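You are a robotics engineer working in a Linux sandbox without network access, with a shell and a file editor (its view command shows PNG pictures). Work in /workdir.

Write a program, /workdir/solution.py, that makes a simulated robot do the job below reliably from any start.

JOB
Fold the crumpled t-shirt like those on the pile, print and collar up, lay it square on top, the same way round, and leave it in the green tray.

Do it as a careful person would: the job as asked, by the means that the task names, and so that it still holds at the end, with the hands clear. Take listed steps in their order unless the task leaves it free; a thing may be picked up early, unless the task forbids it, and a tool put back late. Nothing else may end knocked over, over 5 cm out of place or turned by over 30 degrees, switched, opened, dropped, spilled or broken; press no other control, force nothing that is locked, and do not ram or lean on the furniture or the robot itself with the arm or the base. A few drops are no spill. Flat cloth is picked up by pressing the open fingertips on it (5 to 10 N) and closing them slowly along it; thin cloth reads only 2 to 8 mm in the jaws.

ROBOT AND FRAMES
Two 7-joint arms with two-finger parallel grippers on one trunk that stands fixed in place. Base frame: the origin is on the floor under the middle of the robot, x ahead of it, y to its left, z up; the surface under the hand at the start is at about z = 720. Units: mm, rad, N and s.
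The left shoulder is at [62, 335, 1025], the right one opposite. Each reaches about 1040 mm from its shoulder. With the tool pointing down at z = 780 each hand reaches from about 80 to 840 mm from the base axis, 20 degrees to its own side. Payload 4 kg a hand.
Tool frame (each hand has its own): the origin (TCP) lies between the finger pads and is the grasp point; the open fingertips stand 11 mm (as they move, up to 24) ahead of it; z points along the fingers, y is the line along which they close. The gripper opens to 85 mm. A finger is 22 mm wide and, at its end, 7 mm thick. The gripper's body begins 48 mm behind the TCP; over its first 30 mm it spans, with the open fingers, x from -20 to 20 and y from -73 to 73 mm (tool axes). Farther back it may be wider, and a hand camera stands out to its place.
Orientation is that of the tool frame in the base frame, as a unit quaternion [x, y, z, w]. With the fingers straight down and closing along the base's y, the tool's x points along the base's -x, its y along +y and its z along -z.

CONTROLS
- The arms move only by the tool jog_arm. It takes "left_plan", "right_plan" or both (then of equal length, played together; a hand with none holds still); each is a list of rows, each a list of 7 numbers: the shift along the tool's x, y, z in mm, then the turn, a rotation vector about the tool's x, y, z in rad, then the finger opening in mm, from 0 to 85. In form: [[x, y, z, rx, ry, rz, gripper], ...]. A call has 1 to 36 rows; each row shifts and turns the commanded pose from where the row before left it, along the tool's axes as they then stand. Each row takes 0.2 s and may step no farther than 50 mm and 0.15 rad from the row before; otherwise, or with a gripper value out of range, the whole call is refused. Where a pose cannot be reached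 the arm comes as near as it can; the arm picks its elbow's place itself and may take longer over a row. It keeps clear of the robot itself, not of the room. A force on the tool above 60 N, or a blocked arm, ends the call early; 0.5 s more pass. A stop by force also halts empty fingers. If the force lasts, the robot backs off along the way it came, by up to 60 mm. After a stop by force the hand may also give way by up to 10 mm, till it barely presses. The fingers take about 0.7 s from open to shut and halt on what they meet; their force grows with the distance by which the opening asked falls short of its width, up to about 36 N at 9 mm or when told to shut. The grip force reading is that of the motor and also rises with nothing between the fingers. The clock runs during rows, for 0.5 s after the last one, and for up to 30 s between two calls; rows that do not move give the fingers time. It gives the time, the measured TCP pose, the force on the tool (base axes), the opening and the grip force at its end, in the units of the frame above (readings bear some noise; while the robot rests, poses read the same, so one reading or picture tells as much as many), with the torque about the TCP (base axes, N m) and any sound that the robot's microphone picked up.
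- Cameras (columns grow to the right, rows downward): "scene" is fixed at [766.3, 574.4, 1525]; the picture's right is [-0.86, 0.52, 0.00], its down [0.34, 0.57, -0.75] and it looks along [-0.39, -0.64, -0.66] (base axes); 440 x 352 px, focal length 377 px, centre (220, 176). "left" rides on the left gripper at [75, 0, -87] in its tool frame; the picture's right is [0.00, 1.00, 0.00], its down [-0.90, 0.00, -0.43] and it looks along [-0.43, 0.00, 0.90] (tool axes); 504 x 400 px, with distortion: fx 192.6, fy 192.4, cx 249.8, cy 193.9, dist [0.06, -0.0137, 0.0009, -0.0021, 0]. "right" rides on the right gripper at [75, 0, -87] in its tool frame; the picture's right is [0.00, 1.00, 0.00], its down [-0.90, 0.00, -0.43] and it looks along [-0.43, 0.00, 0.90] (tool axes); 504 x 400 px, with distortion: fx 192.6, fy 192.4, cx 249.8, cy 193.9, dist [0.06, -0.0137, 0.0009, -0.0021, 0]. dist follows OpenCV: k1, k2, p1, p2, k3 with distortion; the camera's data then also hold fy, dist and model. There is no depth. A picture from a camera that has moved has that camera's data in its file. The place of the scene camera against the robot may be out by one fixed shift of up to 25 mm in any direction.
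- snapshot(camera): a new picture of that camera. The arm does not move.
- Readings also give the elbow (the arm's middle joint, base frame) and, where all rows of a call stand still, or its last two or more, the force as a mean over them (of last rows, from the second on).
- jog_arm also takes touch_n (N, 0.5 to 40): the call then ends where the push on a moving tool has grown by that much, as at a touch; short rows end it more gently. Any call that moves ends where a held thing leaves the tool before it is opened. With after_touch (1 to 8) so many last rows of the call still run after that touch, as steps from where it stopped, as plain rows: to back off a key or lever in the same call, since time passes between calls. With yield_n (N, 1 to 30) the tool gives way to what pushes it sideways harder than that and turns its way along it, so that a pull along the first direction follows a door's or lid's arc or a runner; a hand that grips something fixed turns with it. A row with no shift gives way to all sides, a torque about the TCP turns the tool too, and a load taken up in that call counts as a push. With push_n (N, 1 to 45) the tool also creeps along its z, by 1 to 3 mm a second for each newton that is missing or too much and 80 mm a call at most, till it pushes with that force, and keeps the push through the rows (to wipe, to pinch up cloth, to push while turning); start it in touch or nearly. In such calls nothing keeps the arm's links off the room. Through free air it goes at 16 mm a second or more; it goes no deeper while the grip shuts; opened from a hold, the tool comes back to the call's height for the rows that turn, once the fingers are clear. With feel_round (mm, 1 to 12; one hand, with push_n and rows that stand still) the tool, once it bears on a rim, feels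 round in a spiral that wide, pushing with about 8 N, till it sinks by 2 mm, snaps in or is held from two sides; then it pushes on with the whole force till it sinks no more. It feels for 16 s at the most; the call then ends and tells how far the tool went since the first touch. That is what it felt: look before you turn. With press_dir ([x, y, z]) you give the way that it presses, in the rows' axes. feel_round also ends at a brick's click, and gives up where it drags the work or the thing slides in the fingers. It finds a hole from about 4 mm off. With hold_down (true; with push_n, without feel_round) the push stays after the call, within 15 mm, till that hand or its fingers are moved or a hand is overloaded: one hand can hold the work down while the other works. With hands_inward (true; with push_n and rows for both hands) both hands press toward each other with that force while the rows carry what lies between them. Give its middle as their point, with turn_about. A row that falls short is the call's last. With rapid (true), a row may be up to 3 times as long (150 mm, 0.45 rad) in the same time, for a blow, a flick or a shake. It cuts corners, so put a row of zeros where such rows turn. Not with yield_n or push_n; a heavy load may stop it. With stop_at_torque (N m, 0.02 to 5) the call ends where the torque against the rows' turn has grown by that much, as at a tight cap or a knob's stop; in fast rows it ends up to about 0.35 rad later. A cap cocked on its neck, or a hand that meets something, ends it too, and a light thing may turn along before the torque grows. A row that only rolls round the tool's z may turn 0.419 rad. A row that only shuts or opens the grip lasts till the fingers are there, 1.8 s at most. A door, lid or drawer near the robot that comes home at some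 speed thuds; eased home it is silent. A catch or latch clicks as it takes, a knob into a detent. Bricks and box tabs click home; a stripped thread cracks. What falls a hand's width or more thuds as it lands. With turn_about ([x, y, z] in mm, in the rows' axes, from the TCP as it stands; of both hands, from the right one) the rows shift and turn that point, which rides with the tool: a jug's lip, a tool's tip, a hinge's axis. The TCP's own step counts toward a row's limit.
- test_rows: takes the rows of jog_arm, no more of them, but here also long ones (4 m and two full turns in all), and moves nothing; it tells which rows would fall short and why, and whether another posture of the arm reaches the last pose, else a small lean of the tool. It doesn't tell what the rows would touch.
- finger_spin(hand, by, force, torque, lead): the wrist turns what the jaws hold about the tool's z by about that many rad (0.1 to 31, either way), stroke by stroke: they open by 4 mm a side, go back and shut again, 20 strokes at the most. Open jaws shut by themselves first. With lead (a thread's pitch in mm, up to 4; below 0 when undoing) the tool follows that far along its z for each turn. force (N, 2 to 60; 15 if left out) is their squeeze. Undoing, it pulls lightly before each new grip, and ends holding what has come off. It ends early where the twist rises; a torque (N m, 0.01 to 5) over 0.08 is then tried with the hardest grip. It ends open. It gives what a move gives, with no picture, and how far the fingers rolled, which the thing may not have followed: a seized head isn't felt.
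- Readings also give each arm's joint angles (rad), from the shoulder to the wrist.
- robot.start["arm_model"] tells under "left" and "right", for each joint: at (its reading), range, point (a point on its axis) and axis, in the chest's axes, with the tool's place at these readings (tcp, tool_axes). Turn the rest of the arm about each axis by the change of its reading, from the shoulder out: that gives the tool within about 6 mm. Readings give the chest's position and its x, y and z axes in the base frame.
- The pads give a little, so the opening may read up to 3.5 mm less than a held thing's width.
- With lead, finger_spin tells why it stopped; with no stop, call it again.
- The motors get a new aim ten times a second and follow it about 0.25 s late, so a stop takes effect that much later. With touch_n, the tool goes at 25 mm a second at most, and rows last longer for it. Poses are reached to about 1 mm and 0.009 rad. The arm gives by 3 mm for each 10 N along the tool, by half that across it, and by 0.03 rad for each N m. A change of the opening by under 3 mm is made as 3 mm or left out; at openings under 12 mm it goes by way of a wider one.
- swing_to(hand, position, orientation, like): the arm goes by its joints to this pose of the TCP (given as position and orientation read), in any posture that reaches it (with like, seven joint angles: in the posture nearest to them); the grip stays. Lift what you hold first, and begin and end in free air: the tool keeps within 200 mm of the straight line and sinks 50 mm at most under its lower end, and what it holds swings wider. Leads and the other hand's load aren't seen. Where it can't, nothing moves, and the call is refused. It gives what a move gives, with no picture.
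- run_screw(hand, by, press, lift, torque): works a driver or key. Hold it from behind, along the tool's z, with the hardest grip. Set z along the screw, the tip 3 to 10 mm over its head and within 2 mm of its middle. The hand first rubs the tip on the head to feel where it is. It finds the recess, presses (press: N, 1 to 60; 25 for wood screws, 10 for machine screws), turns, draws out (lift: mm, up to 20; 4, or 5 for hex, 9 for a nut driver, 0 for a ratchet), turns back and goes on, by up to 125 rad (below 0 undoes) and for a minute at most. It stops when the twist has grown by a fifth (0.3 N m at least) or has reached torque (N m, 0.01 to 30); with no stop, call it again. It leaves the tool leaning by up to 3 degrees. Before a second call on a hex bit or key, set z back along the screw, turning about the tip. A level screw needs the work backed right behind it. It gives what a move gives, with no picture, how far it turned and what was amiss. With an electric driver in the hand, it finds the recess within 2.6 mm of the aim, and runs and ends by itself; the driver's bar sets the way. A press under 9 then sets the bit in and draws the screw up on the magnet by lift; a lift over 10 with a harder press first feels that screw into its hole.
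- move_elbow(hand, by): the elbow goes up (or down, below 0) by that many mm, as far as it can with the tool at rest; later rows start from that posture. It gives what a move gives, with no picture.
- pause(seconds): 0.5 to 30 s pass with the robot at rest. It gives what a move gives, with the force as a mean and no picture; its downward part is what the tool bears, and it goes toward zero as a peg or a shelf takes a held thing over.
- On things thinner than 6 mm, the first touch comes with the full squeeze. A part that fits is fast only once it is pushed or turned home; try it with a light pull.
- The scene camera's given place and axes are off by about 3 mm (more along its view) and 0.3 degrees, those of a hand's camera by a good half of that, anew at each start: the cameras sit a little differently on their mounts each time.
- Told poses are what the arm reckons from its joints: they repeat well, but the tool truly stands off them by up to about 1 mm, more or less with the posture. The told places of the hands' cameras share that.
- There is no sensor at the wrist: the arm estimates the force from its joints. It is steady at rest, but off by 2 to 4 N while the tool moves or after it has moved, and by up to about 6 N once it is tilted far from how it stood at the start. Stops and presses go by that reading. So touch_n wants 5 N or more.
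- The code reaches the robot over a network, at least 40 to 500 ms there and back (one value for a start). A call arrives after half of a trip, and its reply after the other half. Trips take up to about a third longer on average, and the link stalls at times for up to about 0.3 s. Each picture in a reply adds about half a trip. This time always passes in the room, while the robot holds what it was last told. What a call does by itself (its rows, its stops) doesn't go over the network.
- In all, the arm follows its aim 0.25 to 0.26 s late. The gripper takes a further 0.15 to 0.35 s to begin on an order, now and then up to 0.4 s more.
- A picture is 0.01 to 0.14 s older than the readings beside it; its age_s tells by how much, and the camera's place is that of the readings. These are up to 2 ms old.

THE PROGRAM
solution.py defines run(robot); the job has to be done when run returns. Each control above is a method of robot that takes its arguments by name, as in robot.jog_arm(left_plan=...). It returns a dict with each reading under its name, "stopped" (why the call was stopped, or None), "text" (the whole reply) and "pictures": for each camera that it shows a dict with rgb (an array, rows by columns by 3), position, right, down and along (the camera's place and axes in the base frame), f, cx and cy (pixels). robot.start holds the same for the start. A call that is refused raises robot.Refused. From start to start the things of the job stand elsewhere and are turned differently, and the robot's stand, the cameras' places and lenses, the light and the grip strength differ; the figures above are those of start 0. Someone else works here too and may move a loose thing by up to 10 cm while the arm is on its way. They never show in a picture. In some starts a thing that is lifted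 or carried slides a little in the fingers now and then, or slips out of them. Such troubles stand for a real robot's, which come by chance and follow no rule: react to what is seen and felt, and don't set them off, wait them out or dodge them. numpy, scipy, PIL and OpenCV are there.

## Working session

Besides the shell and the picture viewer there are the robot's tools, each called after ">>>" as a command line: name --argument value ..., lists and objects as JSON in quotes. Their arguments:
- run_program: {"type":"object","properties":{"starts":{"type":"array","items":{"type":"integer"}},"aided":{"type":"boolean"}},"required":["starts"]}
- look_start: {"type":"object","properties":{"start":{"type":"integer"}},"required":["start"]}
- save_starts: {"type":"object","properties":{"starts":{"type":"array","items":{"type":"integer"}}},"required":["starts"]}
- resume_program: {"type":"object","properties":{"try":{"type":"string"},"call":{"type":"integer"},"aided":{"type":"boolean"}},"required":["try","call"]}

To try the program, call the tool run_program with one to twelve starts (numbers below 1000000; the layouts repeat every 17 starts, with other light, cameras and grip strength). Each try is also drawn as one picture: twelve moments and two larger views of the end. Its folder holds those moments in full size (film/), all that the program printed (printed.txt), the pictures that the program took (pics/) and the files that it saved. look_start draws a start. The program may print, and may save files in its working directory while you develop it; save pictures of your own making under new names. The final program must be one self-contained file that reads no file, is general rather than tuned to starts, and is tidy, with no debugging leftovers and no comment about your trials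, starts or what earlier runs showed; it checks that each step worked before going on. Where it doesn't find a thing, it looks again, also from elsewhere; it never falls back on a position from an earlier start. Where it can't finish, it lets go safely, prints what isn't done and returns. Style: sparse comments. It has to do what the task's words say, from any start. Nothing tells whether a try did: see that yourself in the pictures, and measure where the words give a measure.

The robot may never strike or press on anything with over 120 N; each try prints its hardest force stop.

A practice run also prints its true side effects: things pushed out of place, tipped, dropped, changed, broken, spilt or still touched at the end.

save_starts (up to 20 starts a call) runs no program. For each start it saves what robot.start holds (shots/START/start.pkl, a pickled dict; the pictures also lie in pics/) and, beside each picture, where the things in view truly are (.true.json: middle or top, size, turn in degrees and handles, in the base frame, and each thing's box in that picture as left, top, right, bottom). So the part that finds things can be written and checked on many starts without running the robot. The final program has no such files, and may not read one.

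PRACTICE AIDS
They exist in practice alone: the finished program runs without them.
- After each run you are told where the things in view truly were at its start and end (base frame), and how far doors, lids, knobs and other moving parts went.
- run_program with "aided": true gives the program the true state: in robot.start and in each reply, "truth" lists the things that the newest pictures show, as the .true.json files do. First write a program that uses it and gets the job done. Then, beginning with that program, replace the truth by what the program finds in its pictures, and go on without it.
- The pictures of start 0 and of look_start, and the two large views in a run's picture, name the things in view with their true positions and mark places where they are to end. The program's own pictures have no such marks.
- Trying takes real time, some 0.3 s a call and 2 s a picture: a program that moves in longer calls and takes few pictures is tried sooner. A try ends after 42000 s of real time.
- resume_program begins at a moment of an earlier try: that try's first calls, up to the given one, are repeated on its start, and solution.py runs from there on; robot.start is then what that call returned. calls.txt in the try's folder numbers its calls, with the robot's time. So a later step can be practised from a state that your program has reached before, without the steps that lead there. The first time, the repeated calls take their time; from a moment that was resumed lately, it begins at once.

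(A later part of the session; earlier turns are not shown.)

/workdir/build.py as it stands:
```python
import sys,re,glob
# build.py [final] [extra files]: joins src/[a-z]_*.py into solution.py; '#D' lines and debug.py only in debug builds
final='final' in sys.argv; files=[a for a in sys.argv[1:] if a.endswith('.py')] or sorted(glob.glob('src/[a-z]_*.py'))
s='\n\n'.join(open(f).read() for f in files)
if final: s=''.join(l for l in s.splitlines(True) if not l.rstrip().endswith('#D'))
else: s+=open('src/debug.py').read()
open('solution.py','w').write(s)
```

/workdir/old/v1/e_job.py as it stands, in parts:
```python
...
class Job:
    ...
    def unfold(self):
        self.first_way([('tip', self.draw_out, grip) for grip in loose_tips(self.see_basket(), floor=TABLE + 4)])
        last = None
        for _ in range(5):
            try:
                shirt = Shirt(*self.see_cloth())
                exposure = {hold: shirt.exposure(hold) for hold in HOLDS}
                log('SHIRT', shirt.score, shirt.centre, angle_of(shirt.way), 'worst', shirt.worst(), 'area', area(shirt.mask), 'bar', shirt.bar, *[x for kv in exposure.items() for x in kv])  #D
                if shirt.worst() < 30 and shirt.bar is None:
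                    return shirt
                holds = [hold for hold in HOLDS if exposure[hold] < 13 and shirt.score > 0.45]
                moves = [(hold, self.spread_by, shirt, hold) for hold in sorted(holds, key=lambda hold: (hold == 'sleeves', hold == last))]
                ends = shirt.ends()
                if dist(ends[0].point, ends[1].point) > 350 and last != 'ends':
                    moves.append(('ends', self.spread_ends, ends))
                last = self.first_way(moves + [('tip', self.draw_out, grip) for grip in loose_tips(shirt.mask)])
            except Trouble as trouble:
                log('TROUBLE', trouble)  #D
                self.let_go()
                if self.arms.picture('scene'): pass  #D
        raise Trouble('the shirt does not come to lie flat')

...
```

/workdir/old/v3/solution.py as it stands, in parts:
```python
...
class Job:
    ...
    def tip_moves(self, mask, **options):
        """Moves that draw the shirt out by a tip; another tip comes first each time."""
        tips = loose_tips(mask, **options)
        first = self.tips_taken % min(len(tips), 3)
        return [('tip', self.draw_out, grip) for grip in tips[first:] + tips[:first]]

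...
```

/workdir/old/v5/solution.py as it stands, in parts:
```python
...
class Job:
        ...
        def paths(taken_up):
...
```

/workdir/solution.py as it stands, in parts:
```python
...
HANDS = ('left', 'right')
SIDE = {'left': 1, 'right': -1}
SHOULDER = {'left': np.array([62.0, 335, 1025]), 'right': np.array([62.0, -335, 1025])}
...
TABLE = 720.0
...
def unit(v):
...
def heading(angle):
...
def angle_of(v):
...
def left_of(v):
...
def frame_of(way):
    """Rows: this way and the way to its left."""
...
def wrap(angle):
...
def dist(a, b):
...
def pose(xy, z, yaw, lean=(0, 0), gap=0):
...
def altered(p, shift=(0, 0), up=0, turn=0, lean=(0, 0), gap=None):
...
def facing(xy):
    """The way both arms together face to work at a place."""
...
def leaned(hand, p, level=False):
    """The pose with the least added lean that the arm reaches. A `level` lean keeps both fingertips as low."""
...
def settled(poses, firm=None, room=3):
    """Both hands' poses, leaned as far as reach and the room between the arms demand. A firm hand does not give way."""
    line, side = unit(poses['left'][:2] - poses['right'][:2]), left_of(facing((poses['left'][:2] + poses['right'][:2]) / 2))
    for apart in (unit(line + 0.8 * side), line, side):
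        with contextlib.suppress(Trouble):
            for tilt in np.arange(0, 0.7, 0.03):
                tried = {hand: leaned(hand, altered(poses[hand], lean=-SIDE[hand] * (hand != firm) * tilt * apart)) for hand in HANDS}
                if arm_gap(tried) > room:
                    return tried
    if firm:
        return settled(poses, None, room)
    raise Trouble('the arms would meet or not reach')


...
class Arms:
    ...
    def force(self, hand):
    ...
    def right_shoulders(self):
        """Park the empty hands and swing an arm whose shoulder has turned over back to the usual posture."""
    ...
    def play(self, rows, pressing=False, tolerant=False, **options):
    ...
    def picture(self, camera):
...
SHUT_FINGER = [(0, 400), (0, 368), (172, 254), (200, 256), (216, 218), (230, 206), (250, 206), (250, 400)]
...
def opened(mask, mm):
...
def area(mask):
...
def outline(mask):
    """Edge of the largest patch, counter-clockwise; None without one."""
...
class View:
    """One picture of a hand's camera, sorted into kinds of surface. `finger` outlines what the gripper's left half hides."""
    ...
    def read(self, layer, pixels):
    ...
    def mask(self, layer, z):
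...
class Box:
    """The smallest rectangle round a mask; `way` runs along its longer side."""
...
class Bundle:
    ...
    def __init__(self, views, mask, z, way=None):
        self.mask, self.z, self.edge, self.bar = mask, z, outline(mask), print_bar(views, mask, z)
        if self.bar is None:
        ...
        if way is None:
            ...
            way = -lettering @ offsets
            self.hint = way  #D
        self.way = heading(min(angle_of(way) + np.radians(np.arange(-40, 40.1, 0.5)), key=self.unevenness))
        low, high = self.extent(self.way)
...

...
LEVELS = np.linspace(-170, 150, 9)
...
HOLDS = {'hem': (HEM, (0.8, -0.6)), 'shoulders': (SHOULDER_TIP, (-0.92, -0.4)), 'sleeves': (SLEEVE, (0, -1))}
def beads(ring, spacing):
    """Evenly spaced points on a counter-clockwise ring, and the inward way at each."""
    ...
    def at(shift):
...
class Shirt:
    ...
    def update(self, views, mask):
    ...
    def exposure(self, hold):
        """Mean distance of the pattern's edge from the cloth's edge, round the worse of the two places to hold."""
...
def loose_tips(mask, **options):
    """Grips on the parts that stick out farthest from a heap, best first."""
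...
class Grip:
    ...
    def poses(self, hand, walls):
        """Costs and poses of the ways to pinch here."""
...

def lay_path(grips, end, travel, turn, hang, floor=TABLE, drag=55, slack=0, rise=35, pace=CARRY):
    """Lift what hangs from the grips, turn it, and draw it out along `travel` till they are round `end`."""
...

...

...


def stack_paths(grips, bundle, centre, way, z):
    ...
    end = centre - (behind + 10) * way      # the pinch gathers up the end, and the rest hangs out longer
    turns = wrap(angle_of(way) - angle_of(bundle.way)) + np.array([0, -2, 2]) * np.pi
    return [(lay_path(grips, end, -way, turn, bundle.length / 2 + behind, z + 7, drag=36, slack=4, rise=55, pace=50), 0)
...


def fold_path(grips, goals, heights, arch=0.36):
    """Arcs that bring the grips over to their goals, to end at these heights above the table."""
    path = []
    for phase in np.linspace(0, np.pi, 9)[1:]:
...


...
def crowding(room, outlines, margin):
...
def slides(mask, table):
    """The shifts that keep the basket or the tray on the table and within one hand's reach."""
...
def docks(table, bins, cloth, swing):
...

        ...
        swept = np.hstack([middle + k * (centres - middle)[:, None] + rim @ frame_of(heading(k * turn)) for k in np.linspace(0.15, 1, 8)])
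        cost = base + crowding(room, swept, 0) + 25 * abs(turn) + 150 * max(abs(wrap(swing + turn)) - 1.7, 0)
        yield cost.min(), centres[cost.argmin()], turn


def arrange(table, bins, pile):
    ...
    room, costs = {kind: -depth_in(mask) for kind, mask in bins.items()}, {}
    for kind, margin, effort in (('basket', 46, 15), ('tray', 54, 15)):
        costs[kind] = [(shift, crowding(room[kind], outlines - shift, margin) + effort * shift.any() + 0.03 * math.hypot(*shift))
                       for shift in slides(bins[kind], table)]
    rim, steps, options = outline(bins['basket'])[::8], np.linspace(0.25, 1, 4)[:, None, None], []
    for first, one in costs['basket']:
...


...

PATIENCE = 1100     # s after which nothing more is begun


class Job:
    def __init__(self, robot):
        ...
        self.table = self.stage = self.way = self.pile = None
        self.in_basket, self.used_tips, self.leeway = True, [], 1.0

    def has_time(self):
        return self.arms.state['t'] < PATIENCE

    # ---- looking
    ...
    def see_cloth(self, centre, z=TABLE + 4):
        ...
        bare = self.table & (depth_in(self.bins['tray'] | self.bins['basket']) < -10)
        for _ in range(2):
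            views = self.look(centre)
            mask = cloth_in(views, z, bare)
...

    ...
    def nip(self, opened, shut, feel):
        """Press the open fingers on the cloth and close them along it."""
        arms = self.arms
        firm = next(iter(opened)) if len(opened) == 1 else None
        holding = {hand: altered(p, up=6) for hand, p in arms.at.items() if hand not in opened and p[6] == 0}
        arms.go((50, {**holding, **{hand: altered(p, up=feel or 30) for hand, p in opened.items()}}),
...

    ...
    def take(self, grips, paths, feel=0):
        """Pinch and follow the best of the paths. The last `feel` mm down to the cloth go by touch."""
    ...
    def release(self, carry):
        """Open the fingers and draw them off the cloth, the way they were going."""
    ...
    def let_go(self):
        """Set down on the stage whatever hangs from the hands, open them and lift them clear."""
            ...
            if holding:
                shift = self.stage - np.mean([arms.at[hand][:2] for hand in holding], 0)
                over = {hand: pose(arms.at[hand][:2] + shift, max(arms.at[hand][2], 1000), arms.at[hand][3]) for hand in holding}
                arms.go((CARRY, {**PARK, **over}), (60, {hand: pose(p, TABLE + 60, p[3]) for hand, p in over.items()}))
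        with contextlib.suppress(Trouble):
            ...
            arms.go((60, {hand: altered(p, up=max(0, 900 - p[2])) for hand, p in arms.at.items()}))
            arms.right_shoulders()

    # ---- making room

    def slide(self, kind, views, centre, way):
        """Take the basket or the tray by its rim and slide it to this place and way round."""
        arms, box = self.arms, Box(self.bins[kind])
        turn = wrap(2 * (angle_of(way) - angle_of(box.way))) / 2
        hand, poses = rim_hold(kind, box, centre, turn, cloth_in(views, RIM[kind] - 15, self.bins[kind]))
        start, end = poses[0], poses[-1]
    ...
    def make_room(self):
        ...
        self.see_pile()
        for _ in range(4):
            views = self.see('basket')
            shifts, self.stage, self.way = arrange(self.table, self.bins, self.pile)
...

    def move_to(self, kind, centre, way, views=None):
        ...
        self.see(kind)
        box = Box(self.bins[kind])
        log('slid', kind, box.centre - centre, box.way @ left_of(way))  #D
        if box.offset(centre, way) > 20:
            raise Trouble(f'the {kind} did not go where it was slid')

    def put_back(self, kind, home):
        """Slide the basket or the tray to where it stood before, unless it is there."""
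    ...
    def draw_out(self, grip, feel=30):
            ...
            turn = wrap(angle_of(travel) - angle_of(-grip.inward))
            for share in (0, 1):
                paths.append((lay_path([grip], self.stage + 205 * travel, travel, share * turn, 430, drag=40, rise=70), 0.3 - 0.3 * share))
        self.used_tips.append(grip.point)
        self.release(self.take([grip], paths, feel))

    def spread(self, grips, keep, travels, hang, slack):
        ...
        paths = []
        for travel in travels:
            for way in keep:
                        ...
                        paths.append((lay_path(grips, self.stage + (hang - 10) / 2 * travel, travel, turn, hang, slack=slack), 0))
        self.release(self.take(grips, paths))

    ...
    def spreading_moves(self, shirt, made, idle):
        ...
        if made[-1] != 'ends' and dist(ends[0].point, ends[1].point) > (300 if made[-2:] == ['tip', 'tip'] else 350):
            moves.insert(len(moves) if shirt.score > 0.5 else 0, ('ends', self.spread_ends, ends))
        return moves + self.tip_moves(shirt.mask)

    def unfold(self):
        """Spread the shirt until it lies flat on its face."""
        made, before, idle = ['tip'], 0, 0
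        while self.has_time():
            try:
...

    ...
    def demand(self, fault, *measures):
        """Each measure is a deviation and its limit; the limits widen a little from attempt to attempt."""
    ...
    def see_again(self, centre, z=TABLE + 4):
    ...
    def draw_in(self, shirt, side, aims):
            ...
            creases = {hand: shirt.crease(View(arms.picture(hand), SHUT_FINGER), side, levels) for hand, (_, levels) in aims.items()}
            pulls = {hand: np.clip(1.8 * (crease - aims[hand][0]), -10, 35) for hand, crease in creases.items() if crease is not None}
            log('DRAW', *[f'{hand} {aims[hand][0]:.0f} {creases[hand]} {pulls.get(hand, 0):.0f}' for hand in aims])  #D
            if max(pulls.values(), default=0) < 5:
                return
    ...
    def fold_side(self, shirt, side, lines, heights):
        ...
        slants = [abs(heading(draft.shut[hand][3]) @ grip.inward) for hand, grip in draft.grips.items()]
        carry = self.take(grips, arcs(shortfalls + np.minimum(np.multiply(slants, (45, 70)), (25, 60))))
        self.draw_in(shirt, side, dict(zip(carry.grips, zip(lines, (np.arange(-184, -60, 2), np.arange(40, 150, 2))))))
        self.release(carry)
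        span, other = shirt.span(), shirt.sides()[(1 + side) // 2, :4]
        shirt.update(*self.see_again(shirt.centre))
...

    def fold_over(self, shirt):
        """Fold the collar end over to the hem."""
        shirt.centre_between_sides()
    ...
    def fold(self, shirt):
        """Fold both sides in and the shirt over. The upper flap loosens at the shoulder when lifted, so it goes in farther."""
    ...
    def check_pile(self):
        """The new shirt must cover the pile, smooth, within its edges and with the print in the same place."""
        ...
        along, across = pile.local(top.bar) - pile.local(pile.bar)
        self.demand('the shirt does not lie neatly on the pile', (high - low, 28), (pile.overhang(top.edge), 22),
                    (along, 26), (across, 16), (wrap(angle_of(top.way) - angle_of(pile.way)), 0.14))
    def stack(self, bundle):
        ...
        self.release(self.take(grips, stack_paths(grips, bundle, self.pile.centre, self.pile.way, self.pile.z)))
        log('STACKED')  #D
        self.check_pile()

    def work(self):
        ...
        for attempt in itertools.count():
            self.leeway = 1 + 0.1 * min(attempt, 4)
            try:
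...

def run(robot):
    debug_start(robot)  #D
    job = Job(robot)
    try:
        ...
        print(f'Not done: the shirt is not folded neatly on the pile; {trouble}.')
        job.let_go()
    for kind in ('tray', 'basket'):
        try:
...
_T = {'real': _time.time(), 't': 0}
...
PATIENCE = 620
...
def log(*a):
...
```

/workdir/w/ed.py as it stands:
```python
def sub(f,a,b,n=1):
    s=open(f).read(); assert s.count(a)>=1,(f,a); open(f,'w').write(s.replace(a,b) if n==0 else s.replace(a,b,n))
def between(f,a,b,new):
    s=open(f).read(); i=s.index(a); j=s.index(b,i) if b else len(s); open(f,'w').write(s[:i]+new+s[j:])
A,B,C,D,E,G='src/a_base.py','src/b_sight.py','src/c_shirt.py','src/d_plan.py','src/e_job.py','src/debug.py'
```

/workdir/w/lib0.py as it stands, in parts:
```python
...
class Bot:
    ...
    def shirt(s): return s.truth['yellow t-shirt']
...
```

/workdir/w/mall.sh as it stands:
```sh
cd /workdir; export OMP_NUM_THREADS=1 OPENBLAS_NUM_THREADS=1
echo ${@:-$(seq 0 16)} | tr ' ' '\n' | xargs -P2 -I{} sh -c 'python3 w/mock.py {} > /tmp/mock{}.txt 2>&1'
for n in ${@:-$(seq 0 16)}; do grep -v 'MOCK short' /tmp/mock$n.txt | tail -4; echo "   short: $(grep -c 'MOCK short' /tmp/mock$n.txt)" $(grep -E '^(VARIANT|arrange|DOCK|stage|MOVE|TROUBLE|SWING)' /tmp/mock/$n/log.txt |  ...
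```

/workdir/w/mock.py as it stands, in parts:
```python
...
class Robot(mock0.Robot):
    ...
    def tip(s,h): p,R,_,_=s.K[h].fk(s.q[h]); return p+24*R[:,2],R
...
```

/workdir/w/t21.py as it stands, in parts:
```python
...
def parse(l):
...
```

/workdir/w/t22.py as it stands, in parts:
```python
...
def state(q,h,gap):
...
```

```bash
cd /workdir && cat > w/e44.py <<'E'
exec(open('w/ed.py').read())
sub(E,"""        for _ in range(4):
            creases""","""        for _ in range(5):
            creases""")
sub(E,"-10, 35)","-10, 22)")
sub(E,"np.minimum(np.multiply(slants, (45, 70)), (25, 60))","np.minimum(np.multiply(slants, (30, 60)), (18, 55))")
sub(E,"            moves.insert(len(moves) if shirt.score > 0.5 else 0, ('ends', self.spread_ends, ends))\n",
"""            trusted = shirt.score > (0.45 if area(shirt.mask) > 80000 else 0.5)
            moves.insert(len(moves) if trusted else 0, ('ends', self.spread_ends, ends))
""")
sub(E,"PATIENCE = 1100     # s after which nothing more is begun\n","PATIENCE = 1150     # s after which nothing more is begun\n")
sub(E,"""        self.in_basket, self.used_tips, self.leeway = True, [], 1.0

    def has_time(self):
        return self.arms.state['t'] < PATIENCE
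""","""        self.in_basket, self.used_tips, self.leeway, self.setbacks = True, [], 1.0, 0

    def may_go_on(self, reserve=0):
        return self.arms.state['t'] + reserve < PATIENCE and self.setbacks < 30
""")
sub(E,"""        arms = self.arms
        holding = [hand for hand in HANDS if arms.at[hand][6] == 0""","""        arms = self.arms
        self.setbacks += 1
        holding = [hand for hand in HANDS if arms.at[hand][6] == 0""")
sub(E,"while self.has_time():","while self.may_go_on():")
sub(E,"(high - low, 28)","(high - low, 27)")
sub(E,"""        log('STACKED')  #D
        self.check_pile()
""","""        log('STACKED')  #D
""")
between(E,"            self.leeway = 1 + 0.1","\n\ndef run(",'''            self.leeway, reserve = 1 + 0.1 * min(attempt, 4), 0
            try:
                if attempt:
                    self.put_back('tray', aside)
                self.stack(self.fold(self.unfold()))
                reserve = 300       # the shirt comes off the pile again only with time to fold it anew
                return self.check_pile()
            except Trouble as trouble:
                log('TROUBLE', trouble)  #D
                if not self.may_go_on(reserve):
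                    raise
                self.let_go()
''')
E
python3 w/e44.py && python3 build.py final && awk 'length>125 {print FILENAME": "FNR": "length}' solution.py | wc -l; awk 'length>125 {print FNR": "length": "$0}' solution.py; python3 -m pyflakes solution.py 2>&1 | head; grep -n 'as trouble' solution.py; grep -n -E 'log\(|forced|debug|hint' solution.py
```

```text
26
149: 136:     on_hand = np.array([(0, y, -z, 39) for y in (knuckle, -knuckle) for z in (75, 115)] + [(0, 0, -z, 50) for z in (165, 205, 250, 290)]
167: 134:                 tried = {hand: leaned(hand, altered(poses[hand], lean=-SIDE[hand] * (hand != firm) * tilt * apart)) for hand in HANDS}
331: 130:     return cv2.morphologyEx(mask.astype(np.uint8), cv2.MORPH_OPEN, cv2.getStructuringElement(cv2.MORPH_ELLIPSE, (size, size))) > 0
399: 128:         rays = (points - c['position'][:2]).astype(np.float32) @ frame[:, :2].T + np.float32(z - c['position'][2]) * frame[:, 2]
676: 127:         return np.array([[(side * across)[np.abs(along - level) < 12].max(initial=0) for level in LEVELS] for side in (1, -1)])
682: 126:         cloth, seen = ndimage.binary_opening(view.read('cloth', pixels) > 0, np.ones((1, 5))), view.read('seen', pixels) > 0.4
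796: 140:                     options.append((cost + 0.08 * abs(p[3] - at[hand][3]) + (0.15 + 0.4 * close) * toward + under + max(wound - 2.3, 0), p))
818: 128:         return pace, np.column_stack([centre + offsets @ frame_of(heading(share * turn)), np.full(len(grips), z)]), share * turn
886: 135:         and any(dist(middle, shoulder[:2]) < 760 and 340 < dist(middle + shift, shoulder[:2]) < 660 for shoulder in SHOULDER.values())]
895: 136:     rim, centres = beads(outline(bins['tray']), 25)[0] - middle, np.vstack([middle, np.mgrid[400:761:20, -420:421:20].reshape(2, -1).T])
897: 130:     base = 0.5 * np.clip(reach - 640, 0, None) + 0.02 * np.linalg.norm(centres - middle, axis=1) + 15 * (centres != middle).any(1)
899: 138:         swept = np.hstack([middle + k * (centres - middle)[:, None] + rim @ frame_of(heading(k * turn)) for k in np.linspace(0.15, 1, 8)])
910: 129:         costs[kind] = [(shift, crowding(room[kind], outlines - shift, margin) + effort * shift.any() + 0.03 * math.hypot(*shift))
941: 131:                 poses = [pose(spot, p[2], p[3] + k * turn, p[4:6] @ frame_of(heading(k * turn))) for k, spot in zip(shares, spots)]
1043: 135:         lifts = {hand: max(arms.at[hand][2] - p[2], 0) + np.clip((arms.force(hand)[2] - 8) / 3.3, 0, 15) for hand, p in opened.items()}
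1044: 141:         arms.play(between(arms.at, {hand: altered(shut[hand], up=lift) for hand, lift in lifts.items()}, 5, 1), pressing=True, tolerant=True)
1092: 129:                 over = {hand: pose(arms.at[hand][:2] + shift, max(arms.at[hand][2], 1000), arms.at[hand][3]) for hand in holding}
1129: 142:                         self.move_to(kind, Box(self.bins[kind]).centre + shift, Box(self.bins[kind]).way, views if kind == 'basket' else None)
1163: 139:                 paths.append((lay_path([grip], self.stage + 205 * travel, travel, share * turn, 430, drag=40, rise=70), 0.3 - 0.3 * share))
1174: 130:                         paths.append((lay_path(grips, self.stage + (hang - 10) / 2 * travel, travel, turn, hang, slack=slack), 0))
1198: 126:         tips = sorted(loose_tips(mask, **options), key=lambda tip: sum(dist(tip.point, used) < 90 for used in self.used_tips))
1230: 143:         holds = [hold for hold in HOLDS if shirt.exposure(hold) < (18 if shirt.score > 0.45 else 12) and idle < (1 if hold == made[-1] else 3)]
1272: 133:             creases = {hand: shirt.crease(View(arms.picture(hand), SHUT_FINGER), side, levels) for hand, (_, levels) in aims.items()}
1273: 134:             pulls = {hand: np.clip(1.8 * (crease - aims[hand][0]), -10, 22) for hand, crease in creases.items() if crease is not None}
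1297: 136:         self.demand('the shirt moved as a side was folded', (shirt.span() - span, 15), (shirt.sides()[(1 + side) // 2, :4] - other, 12))
1315: 127:         """Fold both sides in and the shirt over. The upper flap loosens at the shoulder when lifted, so it goes in farther."""
python3.13: No module named pyflakes
1131:            except Trouble as trouble:
1151:            except Trouble as trouble:
1251:            except Trouble as trouble:
1369:            except Trouble as trouble:
1379:    except Trouble as trouble:
1386:        except Trouble as trouble:
375:        logs = np.log(rgb + 4)
```

```bash
cd /workdir && python3 build.py && (PAT=250 LAX=4 bash w/mall.sh 1 3 >/tmp/before.txt 2>&1; cp /tmp/mock/1/log.txt /tmp/log1_before; cp /tmp/mock/3/log.txt /tmp/log3_before; cat /tmp/before.txt) && cat > w/e45.py <<'E'
exec(open('w/ed.py').read())
sub(A,"""    on_hand = np.array([(0, y, -z, 39) for y in (knuckle, -knuckle) for z in (75, 115)] + [(0, 0, -z, 50) for z in (165, 205, 250, 290)]
                       + [(84, y, -111, 27) for y in (-25, 0, 25)] + [(0, y * p[6] / 2, -15, 18) for y in (1, -1)])
""","""    on_hand = np.array([(0, y, -z, 39) for y in (knuckle, -knuckle) for z in (75, 115)]
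                       + [(0, 0, -z, 50) for z in (165, 205, 250, 290)]
                       + [(84, y, -111, 27) for y in (-25, 0, 25)]
                       + [(0, y * p[6] / 2, -15, 18) for y in (1, -1)])
""")
sub(A,"""    line, side = unit(poses['left'][:2] - poses['right'][:2]), left_of(facing((poses['left'][:2] + poses['right'][:2]) / 2))
""","""    left, right = (poses[hand][:2] for hand in HANDS)
    line, side = unit(left - right), left_of(facing((left + right) / 2))
""")
sub(A,"""                tried = {hand: leaned(hand, altered(poses[hand], lean=-SIDE[hand] * (hand != firm) * tilt * apart)) for hand in HANDS}
""","""                tried = {hand: leaned(hand, altered(poses[hand], lean=-SIDE[hand] * (hand != firm) * tilt * apart))
                         for hand in HANDS}
""")
sub(B,"""    return cv2.morphologyEx(mask.astype(np.uint8), cv2.MORPH_OPEN, cv2.getStructuringElement(cv2.MORPH_ELLIPSE, (size, size))) > 0
""","""    disc = cv2.getStructuringElement(cv2.MORPH_ELLIPSE, (size, size))
    return cv2.morphologyEx(mask.astype(np.uint8), cv2.MORPH_OPEN, disc) > 0
""")
sub(B,"""        rays = (points - c['position'][:2]).astype(np.float32) @ frame[:, :2].T + np.float32(z - c['position'][2]) * frame[:, 2]
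""","""        offsets, drop = (points - c['position'][:2]).astype(np.float32), np.float32(z - c['position'][2])
        rays = offsets @ frame[:, :2].T + drop * frame[:, 2]
""")
sub(B,"            self.hint = way  #D\n","")
sub(C,"""        return np.array([[(side * across)[np.abs(along - level) < 12].max(initial=0) for level in LEVELS] for side in (1, -1)])
""","""        return np.array([[(side * across)[np.abs(along - level) < 12].max(initial=0) for level in LEVELS]
                         for side in (1, -1)])
""")
sub(C,"""        cloth, seen = ndimage.binary_opening(view.read('cloth', pixels) > 0, np.ones((1, 5))), view.read('seen', pixels) > 0.4
""","""        cloth = ndimage.binary_opening(view.read('cloth', pixels) > 0, np.ones((1, 5)))
        seen = view.read('seen', pixels) > 0.4
""")
sub(D,"""                    options.append((cost + 0.08 * abs(p[3] - at[hand][3]) + (0.15 + 0.4 * close) * toward + under + max(wound - 2.3, 0), p))
""","""                    cost += 0.08 * abs(p[3] - at[hand][3]) + (0.15 + 0.4 * close) * toward + under + max(wound - 2.3, 0)
                    options.append((cost, p))
""")
sub(D,"""        return pace, np.column_stack([centre + offsets @ frame_of(heading(share * turn)), np.full(len(grips), z)]), share * turn
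""","""        spots = centre + offsets @ frame_of(heading(share * turn))
        return pace, np.column_stack([spots, np.full(len(grips), z)]), share * turn
""")
sub(D,"""        and any(dist(middle, shoulder[:2]) < 760 and 340 < dist(middle + shift, shoulder[:2]) < 660 for shoulder in SHOULDER.values())]
""","""        and any(dist(middle, shoulder[:2]) < 760 and 340 < dist(middle + shift, shoulder[:2]) < 660
                for shoulder in SHOULDER.values())]
""")
between(D,"    rim, centres = beads(outline(bins['tray'])","        cost = base + crowding(room, swept","""    rim = beads(outline(bins['tray']), 25)[0] - middle
    centres = np.vstack([middle, np.mgrid[400:761:20, -420:421:20].reshape(2, -1).T])
    reach = np.max([np.linalg.norm(centres - shoulder[:2], axis=1) for shoulder in SHOULDER.values()], 0)
    travel = np.linalg.norm(centres - middle, axis=1)
    base = 0.5 * np.clip(reach - 640, 0, None) + 0.02 * travel + 15 * (travel > 0)
    for turn in (0, 0.4, -0.4, 0.8, -0.8, 1.25, -1.25):
        swept = np.hstack([middle + k * (centres - middle)[:, None] + rim @ frame_of(heading(k * turn))
                           for k in np.linspace(0.15, 1, 8)])
""")
between(D,"    for kind, margin, effort in","    rim, steps, options","""    for kind, margin in (('basket', 46), ('tray', 54)):
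        costs[kind] = [(shift, crowding(room[kind], outlines - shift, margin) + 15 * shift.any() + 0.03 * math.hypot(*shift))
                       for shift in slides(bins[kind], table)]
""")
sub(D,"""                poses = [pose(spot, p[2], p[3] + k * turn, p[4:6] @ frame_of(heading(k * turn))) for k, spot in zip(shares, spots)]
""","""                poses = [pose(spot, p[2], p[3] + k * turn, p[4:6] @ frame_of(heading(k * turn)))
                         for k, spot in zip(shares, spots)]
""")
between(E,"        lifts = {hand: max(arms.at","        for _ in range(2):\n            if any(arms.width","""        eased = {hand: altered(shut[hand], up=max(arms.at[hand][2] - p[2], 0) + np.clip((arms.force(hand)[2] - 8) / 3.3, 0, 15))
                 for hand, p in opened.items()}
        arms.play(between(arms.at, eased, 5, 1), pressing=True, tolerant=True)
""")
sub(E,"""        eased = {hand: altered(shut[hand], up=max(arms.at[hand][2] - p[2], 0) + np.clip((arms.force(hand)[2] - 8) / 3.3, 0, 15))
                 for hand, p in opened.items()}
""","""        relax = {hand: np.clip((arms.force(hand)[2] - 8) / 3.3, 0, 15) for hand in opened}
        eased = {hand: altered(shut[hand], up=max(arms.at[hand][2] - p[2], 0) + relax[hand]) for hand, p in opened.items()}
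""")
sub(E,"""        self.setbacks += 1
        holding = [hand for hand in HANDS if arms.at[hand][6] == 0 and arms.at[hand][2] > TABLE + 120]
""","""        holding = {hand: p for hand, p in arms.at.items() if p[6] == 0 and p[2] > TABLE + 120}
""")
sub(E,"""                shift = self.stage - np.mean([arms.at[hand][:2] for hand in holding], 0)
                over = {hand: pose(arms.at[hand][:2] + shift, max(arms.at[hand][2], 1000), arms.at[hand][3]) for hand in holding}
""","""                shift = self.stage - np.mean([p[:2] for p in holding.values()], 0)
                over = {hand: pose(p[:2] + shift, max(p[2], 1000), p[3]) for hand, p in holding.items()}
""")
sub(E,"""            arms.right_shoulders()

""","""            arms.right_shoulders()

    def recover(self, trouble):
        print(f'Trying again: {trouble}.')
        log('TROUBLE', trouble)  #D
        self.setbacks += 1
        self.let_go()

""")
sub(E,"""                log('TROUBLE', trouble)  #D
                self.let_go()
""","""                self.recover(trouble)
""",0)
sub(E,"""                log('TROUBLE', trouble)  #D
                if not self.may_go_on(reserve):
                    raise
                self.let_go()
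""","""                if not self.may_go_on(reserve):
                    raise
                self.recover(trouble)
""")
sub(E,"""                        self.move_to(kind, Box(self.bins[kind]).centre + shift, Box(self.bins[kind]).way, views if kind == 'basket' else None)
""","""                        box = Box(self.bins[kind])
                        self.move_to(kind, box.centre + shift, box.way, views if kind == 'basket' else None)
""")
sub(E,"""            for share in (0, 1):
                paths.append((lay_path([grip], self.stage + 205 * travel, travel, share * turn, 430, drag=40, rise=70), 0.3 - 0.3 * share))
""","""            for angle, cost in ((0, 0.3), (turn, 0)):
                paths.append((lay_path([grip], self.stage + 205 * travel, travel, angle, 430, drag=40, rise=70), cost))
""")
between(E,"        for travel in travels:","        self.release(self.take(grips, paths))","""        for travel, way in itertools.product(travels, keep):
            end = self.stage + (hang - 10) / 2 * travel
            paths += [(lay_path(grips, end, travel, turn, hang, slack=slack), 0) for turn in turns_between(way, travel)]
""")
between(D,"    turns = wrap(angle_of(way) - angle_of(bundle.way))","\n\ndef fold_path","""    hang = bundle.length / 2 + behind
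    return [(lay_path(grips, end, -way, turn, hang, z + 7, drag=36, slack=4, rise=55, pace=50), 0)
            for turn in turns_between(bundle.way, way)]
""")
sub(D,"def lay_path(","""def turns_between(way, goal):
    \"\"\"The turns, either way round, that the wrists could make from one way to another.\"\"\"
    turns = wrap(angle_of(goal) - angle_of(way)) + np.array([0, -2, 2]) * np.pi
    return turns[np.abs(turns) < 3.7]


def lay_path(""")
sub(E,"""        tips = sorted(loose_tips(mask, **options), key=lambda tip: sum(dist(tip.point, used) < 90 for used in self.used_tips))
""","""        tips = loose_tips(mask, **options)
        tips.sort(key=lambda tip: sum(dist(tip.point, used) < 90 for used in self.used_tips))
""")
sub(E,"""        holds = [hold for hold in HOLDS if shirt.exposure(hold) < (18 if shirt.score > 0.45 else 12) and idle < (1 if hold == made[-1] else 3)]
""","""        holds = [hold for hold in HOLDS if shirt.exposure(hold) < (18 if shirt.score > 0.45 else 12)
                 and idle < (1 if hold == made[-1] else 3)]
""")
between(E,"            creases = {hand: shirt.crease","            if max(pulls.values()","""            pulls = {}
            for hand, (line, levels) in aims.items():
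                crease = shirt.crease(View(arms.picture(hand), SHUT_FINGER), side, levels)
                if crease is not None:
                    pulls[hand] = np.clip(1.8 * (crease - line), -10, 22)
                _T[hand] = f'{hand} {line:.0f} {crease} {pulls.get(hand, 0):.0f}'  #D
            log('DRAW', *[_T[hand] for hand in aims])  #D
""")
between(E,"        span, other = shirt.span()","\n    def fold_over","""        folded, other = (0, 1) if side > 0 else (1, 0)
        span, far_side = shirt.span(), shirt.sides()[other, :4]
        shirt.update(*self.see_again(shirt.centre))
        sides = shirt.sides()
        log('FOLDED', sides[0], '|', sides[1])  #D
        self.demand('the shirt moved as a side was folded', (shirt.span() - span, 15), (sides[other, :4] - far_side, 12))
        self.demand('a side fold is crooked', (sides[folded] - np.linspace(*lines, len(LEVELS)), 18))
""")
sub(E,'''        """Fold both sides in and the shirt over. The upper flap loosens at the shoulder when lifted, so it goes in farther."""
''','''        """Fold both sides in and the shirt over. The upper flap goes in farther at the shoulder, where it loosens."""
''')
sub(E,"        job.let_go()\n    for kind","        log('TROUBLE', trouble)  #D\n        job.let_go()\n    for kind")
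E
python3 w/e45.py && python3 build.py && PAT=250 LAX=4 bash w/mall.sh 1 3; for n in 1 3; do diff <(sed 's/ r[0-9]* n/ n/' /tmp/log${n}_before | grep -v VARIANT) <(sed 's/ r[0-9]* n/ n/' /tmp/mock/$n/log.txt | grep -v VARIANT) | head -5; wc -l /tmp/mock/$n/log.txt; done; python3 build.py final; awk 'length>125 {print FNR": "length": "$0}' solution.py
```

```text
Not done: the shirt is not folded neatly on the pile; the shirt does not lie neatly on the pile.
layout 1 sim 177 real 41 cloth in pile frame [ -95. -101.] [ 99. 114.] gap 76 basket off [0. 0.] [-0.  0.] MB 241
   short: 0 VARIANT {'fail': None},arrange 50 29,stage 0.00 0.00 460 24 -1.57 tray -70 -260,tip,ends,hem,DOCK 440 -180 -1.25,TROUBLE the shirt does not lie neatly on the pile,
Not done: the shirt is not folded neatly on the pile; no print shows on the folded shirt.
layout 3 sim 211 real 45 cloth in pile frame [-112.  -98.] [ 97. 119.] gap 77 basket off [0. 0.] [ 0. -0.] MB 212
   short: 0 VARIANT {'fail': None},arrange 78 29,stage 70 140 460 -36 1.57 tray 70 170,tip,ends,shoulders,DOCK 400 220 0.40,TROUBLE no print shows on the folded shirt,
Not done: the shirt is not folded neatly on the pile; the shirt does not lie neatly on the pile.
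layout 1 sim 177 real 36 cloth in pile frame [ -95. -101.] [ 99. 114.] gap 76 basket off [0. 0.] [-0.  0.] MB 237
   short: 0 VARIANT {'fail': None},arrange 50 29,stage 0.00 0.00 460 24 -1.57 tray -70 -260,tip,ends,hem,DOCK 440 -180 -1.25,TROUBLE the shirt does not lie neatly on the pile,
Not done: the shirt is not folded neatly on the pile; no print shows on the folded shirt.
layout 3 sim 211 real 42 cloth in pile frame [-112.  -98.] [ 97. 119.] gap 77 basket off [0. 0.] [ 0. -0.] MB 216
   short: 0 VARIANT {'fail': 'the shirt does not lie neatly'},arrange 78 29,stage 70 140 460 -36 1.57 tray 70 170,tip,ends,shoulders,DOCK 400 220 0.40,TROUBLE no print shows on the folded shirt,
322 /tmp/mock/1/log.txt
399 /tmp/mock/3/log.txt
```

```bash
cd /workdir && python3 build.py final && mkdir -p old/v8 && cp src/*.py solution.py old/v8/ && python3 - <<'E'
import ast,builtins
t=ast.parse(open('solution.py').read())
names={n.id for n in ast.walk(t) if isinstance(n,ast.Name) and isinstance(n.ctx,ast.Load)}
attrs={n.attr for n in ast.walk(t) if isinstance(n,ast.Attribute) and isinstance(n.ctx,ast.Load)}
defs={n.name for n in ast.walk(t) if isinstance(n,(ast.FunctionDef,ast.ClassDef))}
stores={n.id for n in ast.walk(t) if isinstance(n,ast.Name) and isinstance(n.ctx,ast.Store)}
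args={a.arg for n in ast.walk(t) if isinstance(n,ast.arguments) for a in n.args+n.kwonlyargs+[x for x in (n.vararg,n.kwarg) if x]}
sattrs={n.attr for n in ast.walk(t) if isinstance(n,ast.Attribute) and isinstance(n.ctx,ast.Store)}
print('unused defs',defs-names-attrs); print('unused names',stores-names); print('unused attrs',sattrs-attrs); print('undefined',names-defs-stores-args-set(dir(builtins)))
for f in ast.walk(t):
    if isinstance(f,ast.FunctionDef):
        l={n.id for n in ast.walk(f) if isinstance(n,ast.Name) and isinstance(n.ctx,ast.Load)}
        s={n.id for n in ast.walk(f) if isinstance(n,ast.Name) and isinstance(n.ctx,ast.Store)}|{a.arg for a in f.args.args}
        if s-l-{'_','self'}: print(f.name,s-l)
E
PAT=500 LAX=4 timeout 560 bash w/mall.sh 0 5 7 11 13 16 2>&1 | cut -c1-200
```

```text
unused defs {'__init__'}
unused names {'_'}
unused attrs set()
undefined {'refusal', 'ndimage', 'math', 'contextlib', 'Rotation', 'cv2', 'itertools', 'np'}
layout 0 sim 200 real 46 cloth in pile frame [-109.  -95.] [ 86. 107.] gap 62 basket off [ 0. -0.] [ 0. -0.] MB 235
grep: /tmp/mock/0/log.txt: No such file or directory
   short: 0
Trying again: the shirt does not lie neatly on the pile.
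layout 5 sim 359 real 73 cloth in pile frame [ -90. -103.] [ 88. 114.] gap 86 basket off [ 0. -0.] [-0.  0.] MB 257
grep: /tmp/mock/5/log.txt: No such file or directory
   short: 0
Trying again: no print shows on the folded shirt.
layout 7 sim 468 real 95 cloth in pile frame [-94. -98.] [ 95. 107.] gap 58 basket off [-0.  0.] [-1. -0.] MB 233
grep: /tmp/mock/7/log.txt: No such file or directory
   short: 0
Not done: the shirt is not folded neatly on the pile; the shirt does not lie neatly on the pile.
layout 11 sim 224 real 45 cloth in pile frame [-104. -103.] [106. 113.] gap 100 basket off [0. 0.] [ 0. -0.] MB 247
grep: /tmp/mock/11/log.txt: No such file or directory
   short: 0
Not done: the shirt is not folded neatly on the pile; no print shows on the folded shirt.
layout 13 sim 246 real 58 cloth in pile frame [-101.  -99.] [ 83. 111.] gap 84 basket off [0. 0.] [0. 0.] MB 216
grep: /tmp/mock/13/log.txt: No such file or directory
   short: 0
Trying again: the shirt does not lie neatly on the pile.
layout 16 sim 384 real 82 cloth in pile frame [ -91. -101.] [ 90. 112.] gap 73 basket off [ 0. -0.] [-0.  0.] MB 245
grep: /tmp/mock/16/log.txt: No such file or directory
   short: 0
```

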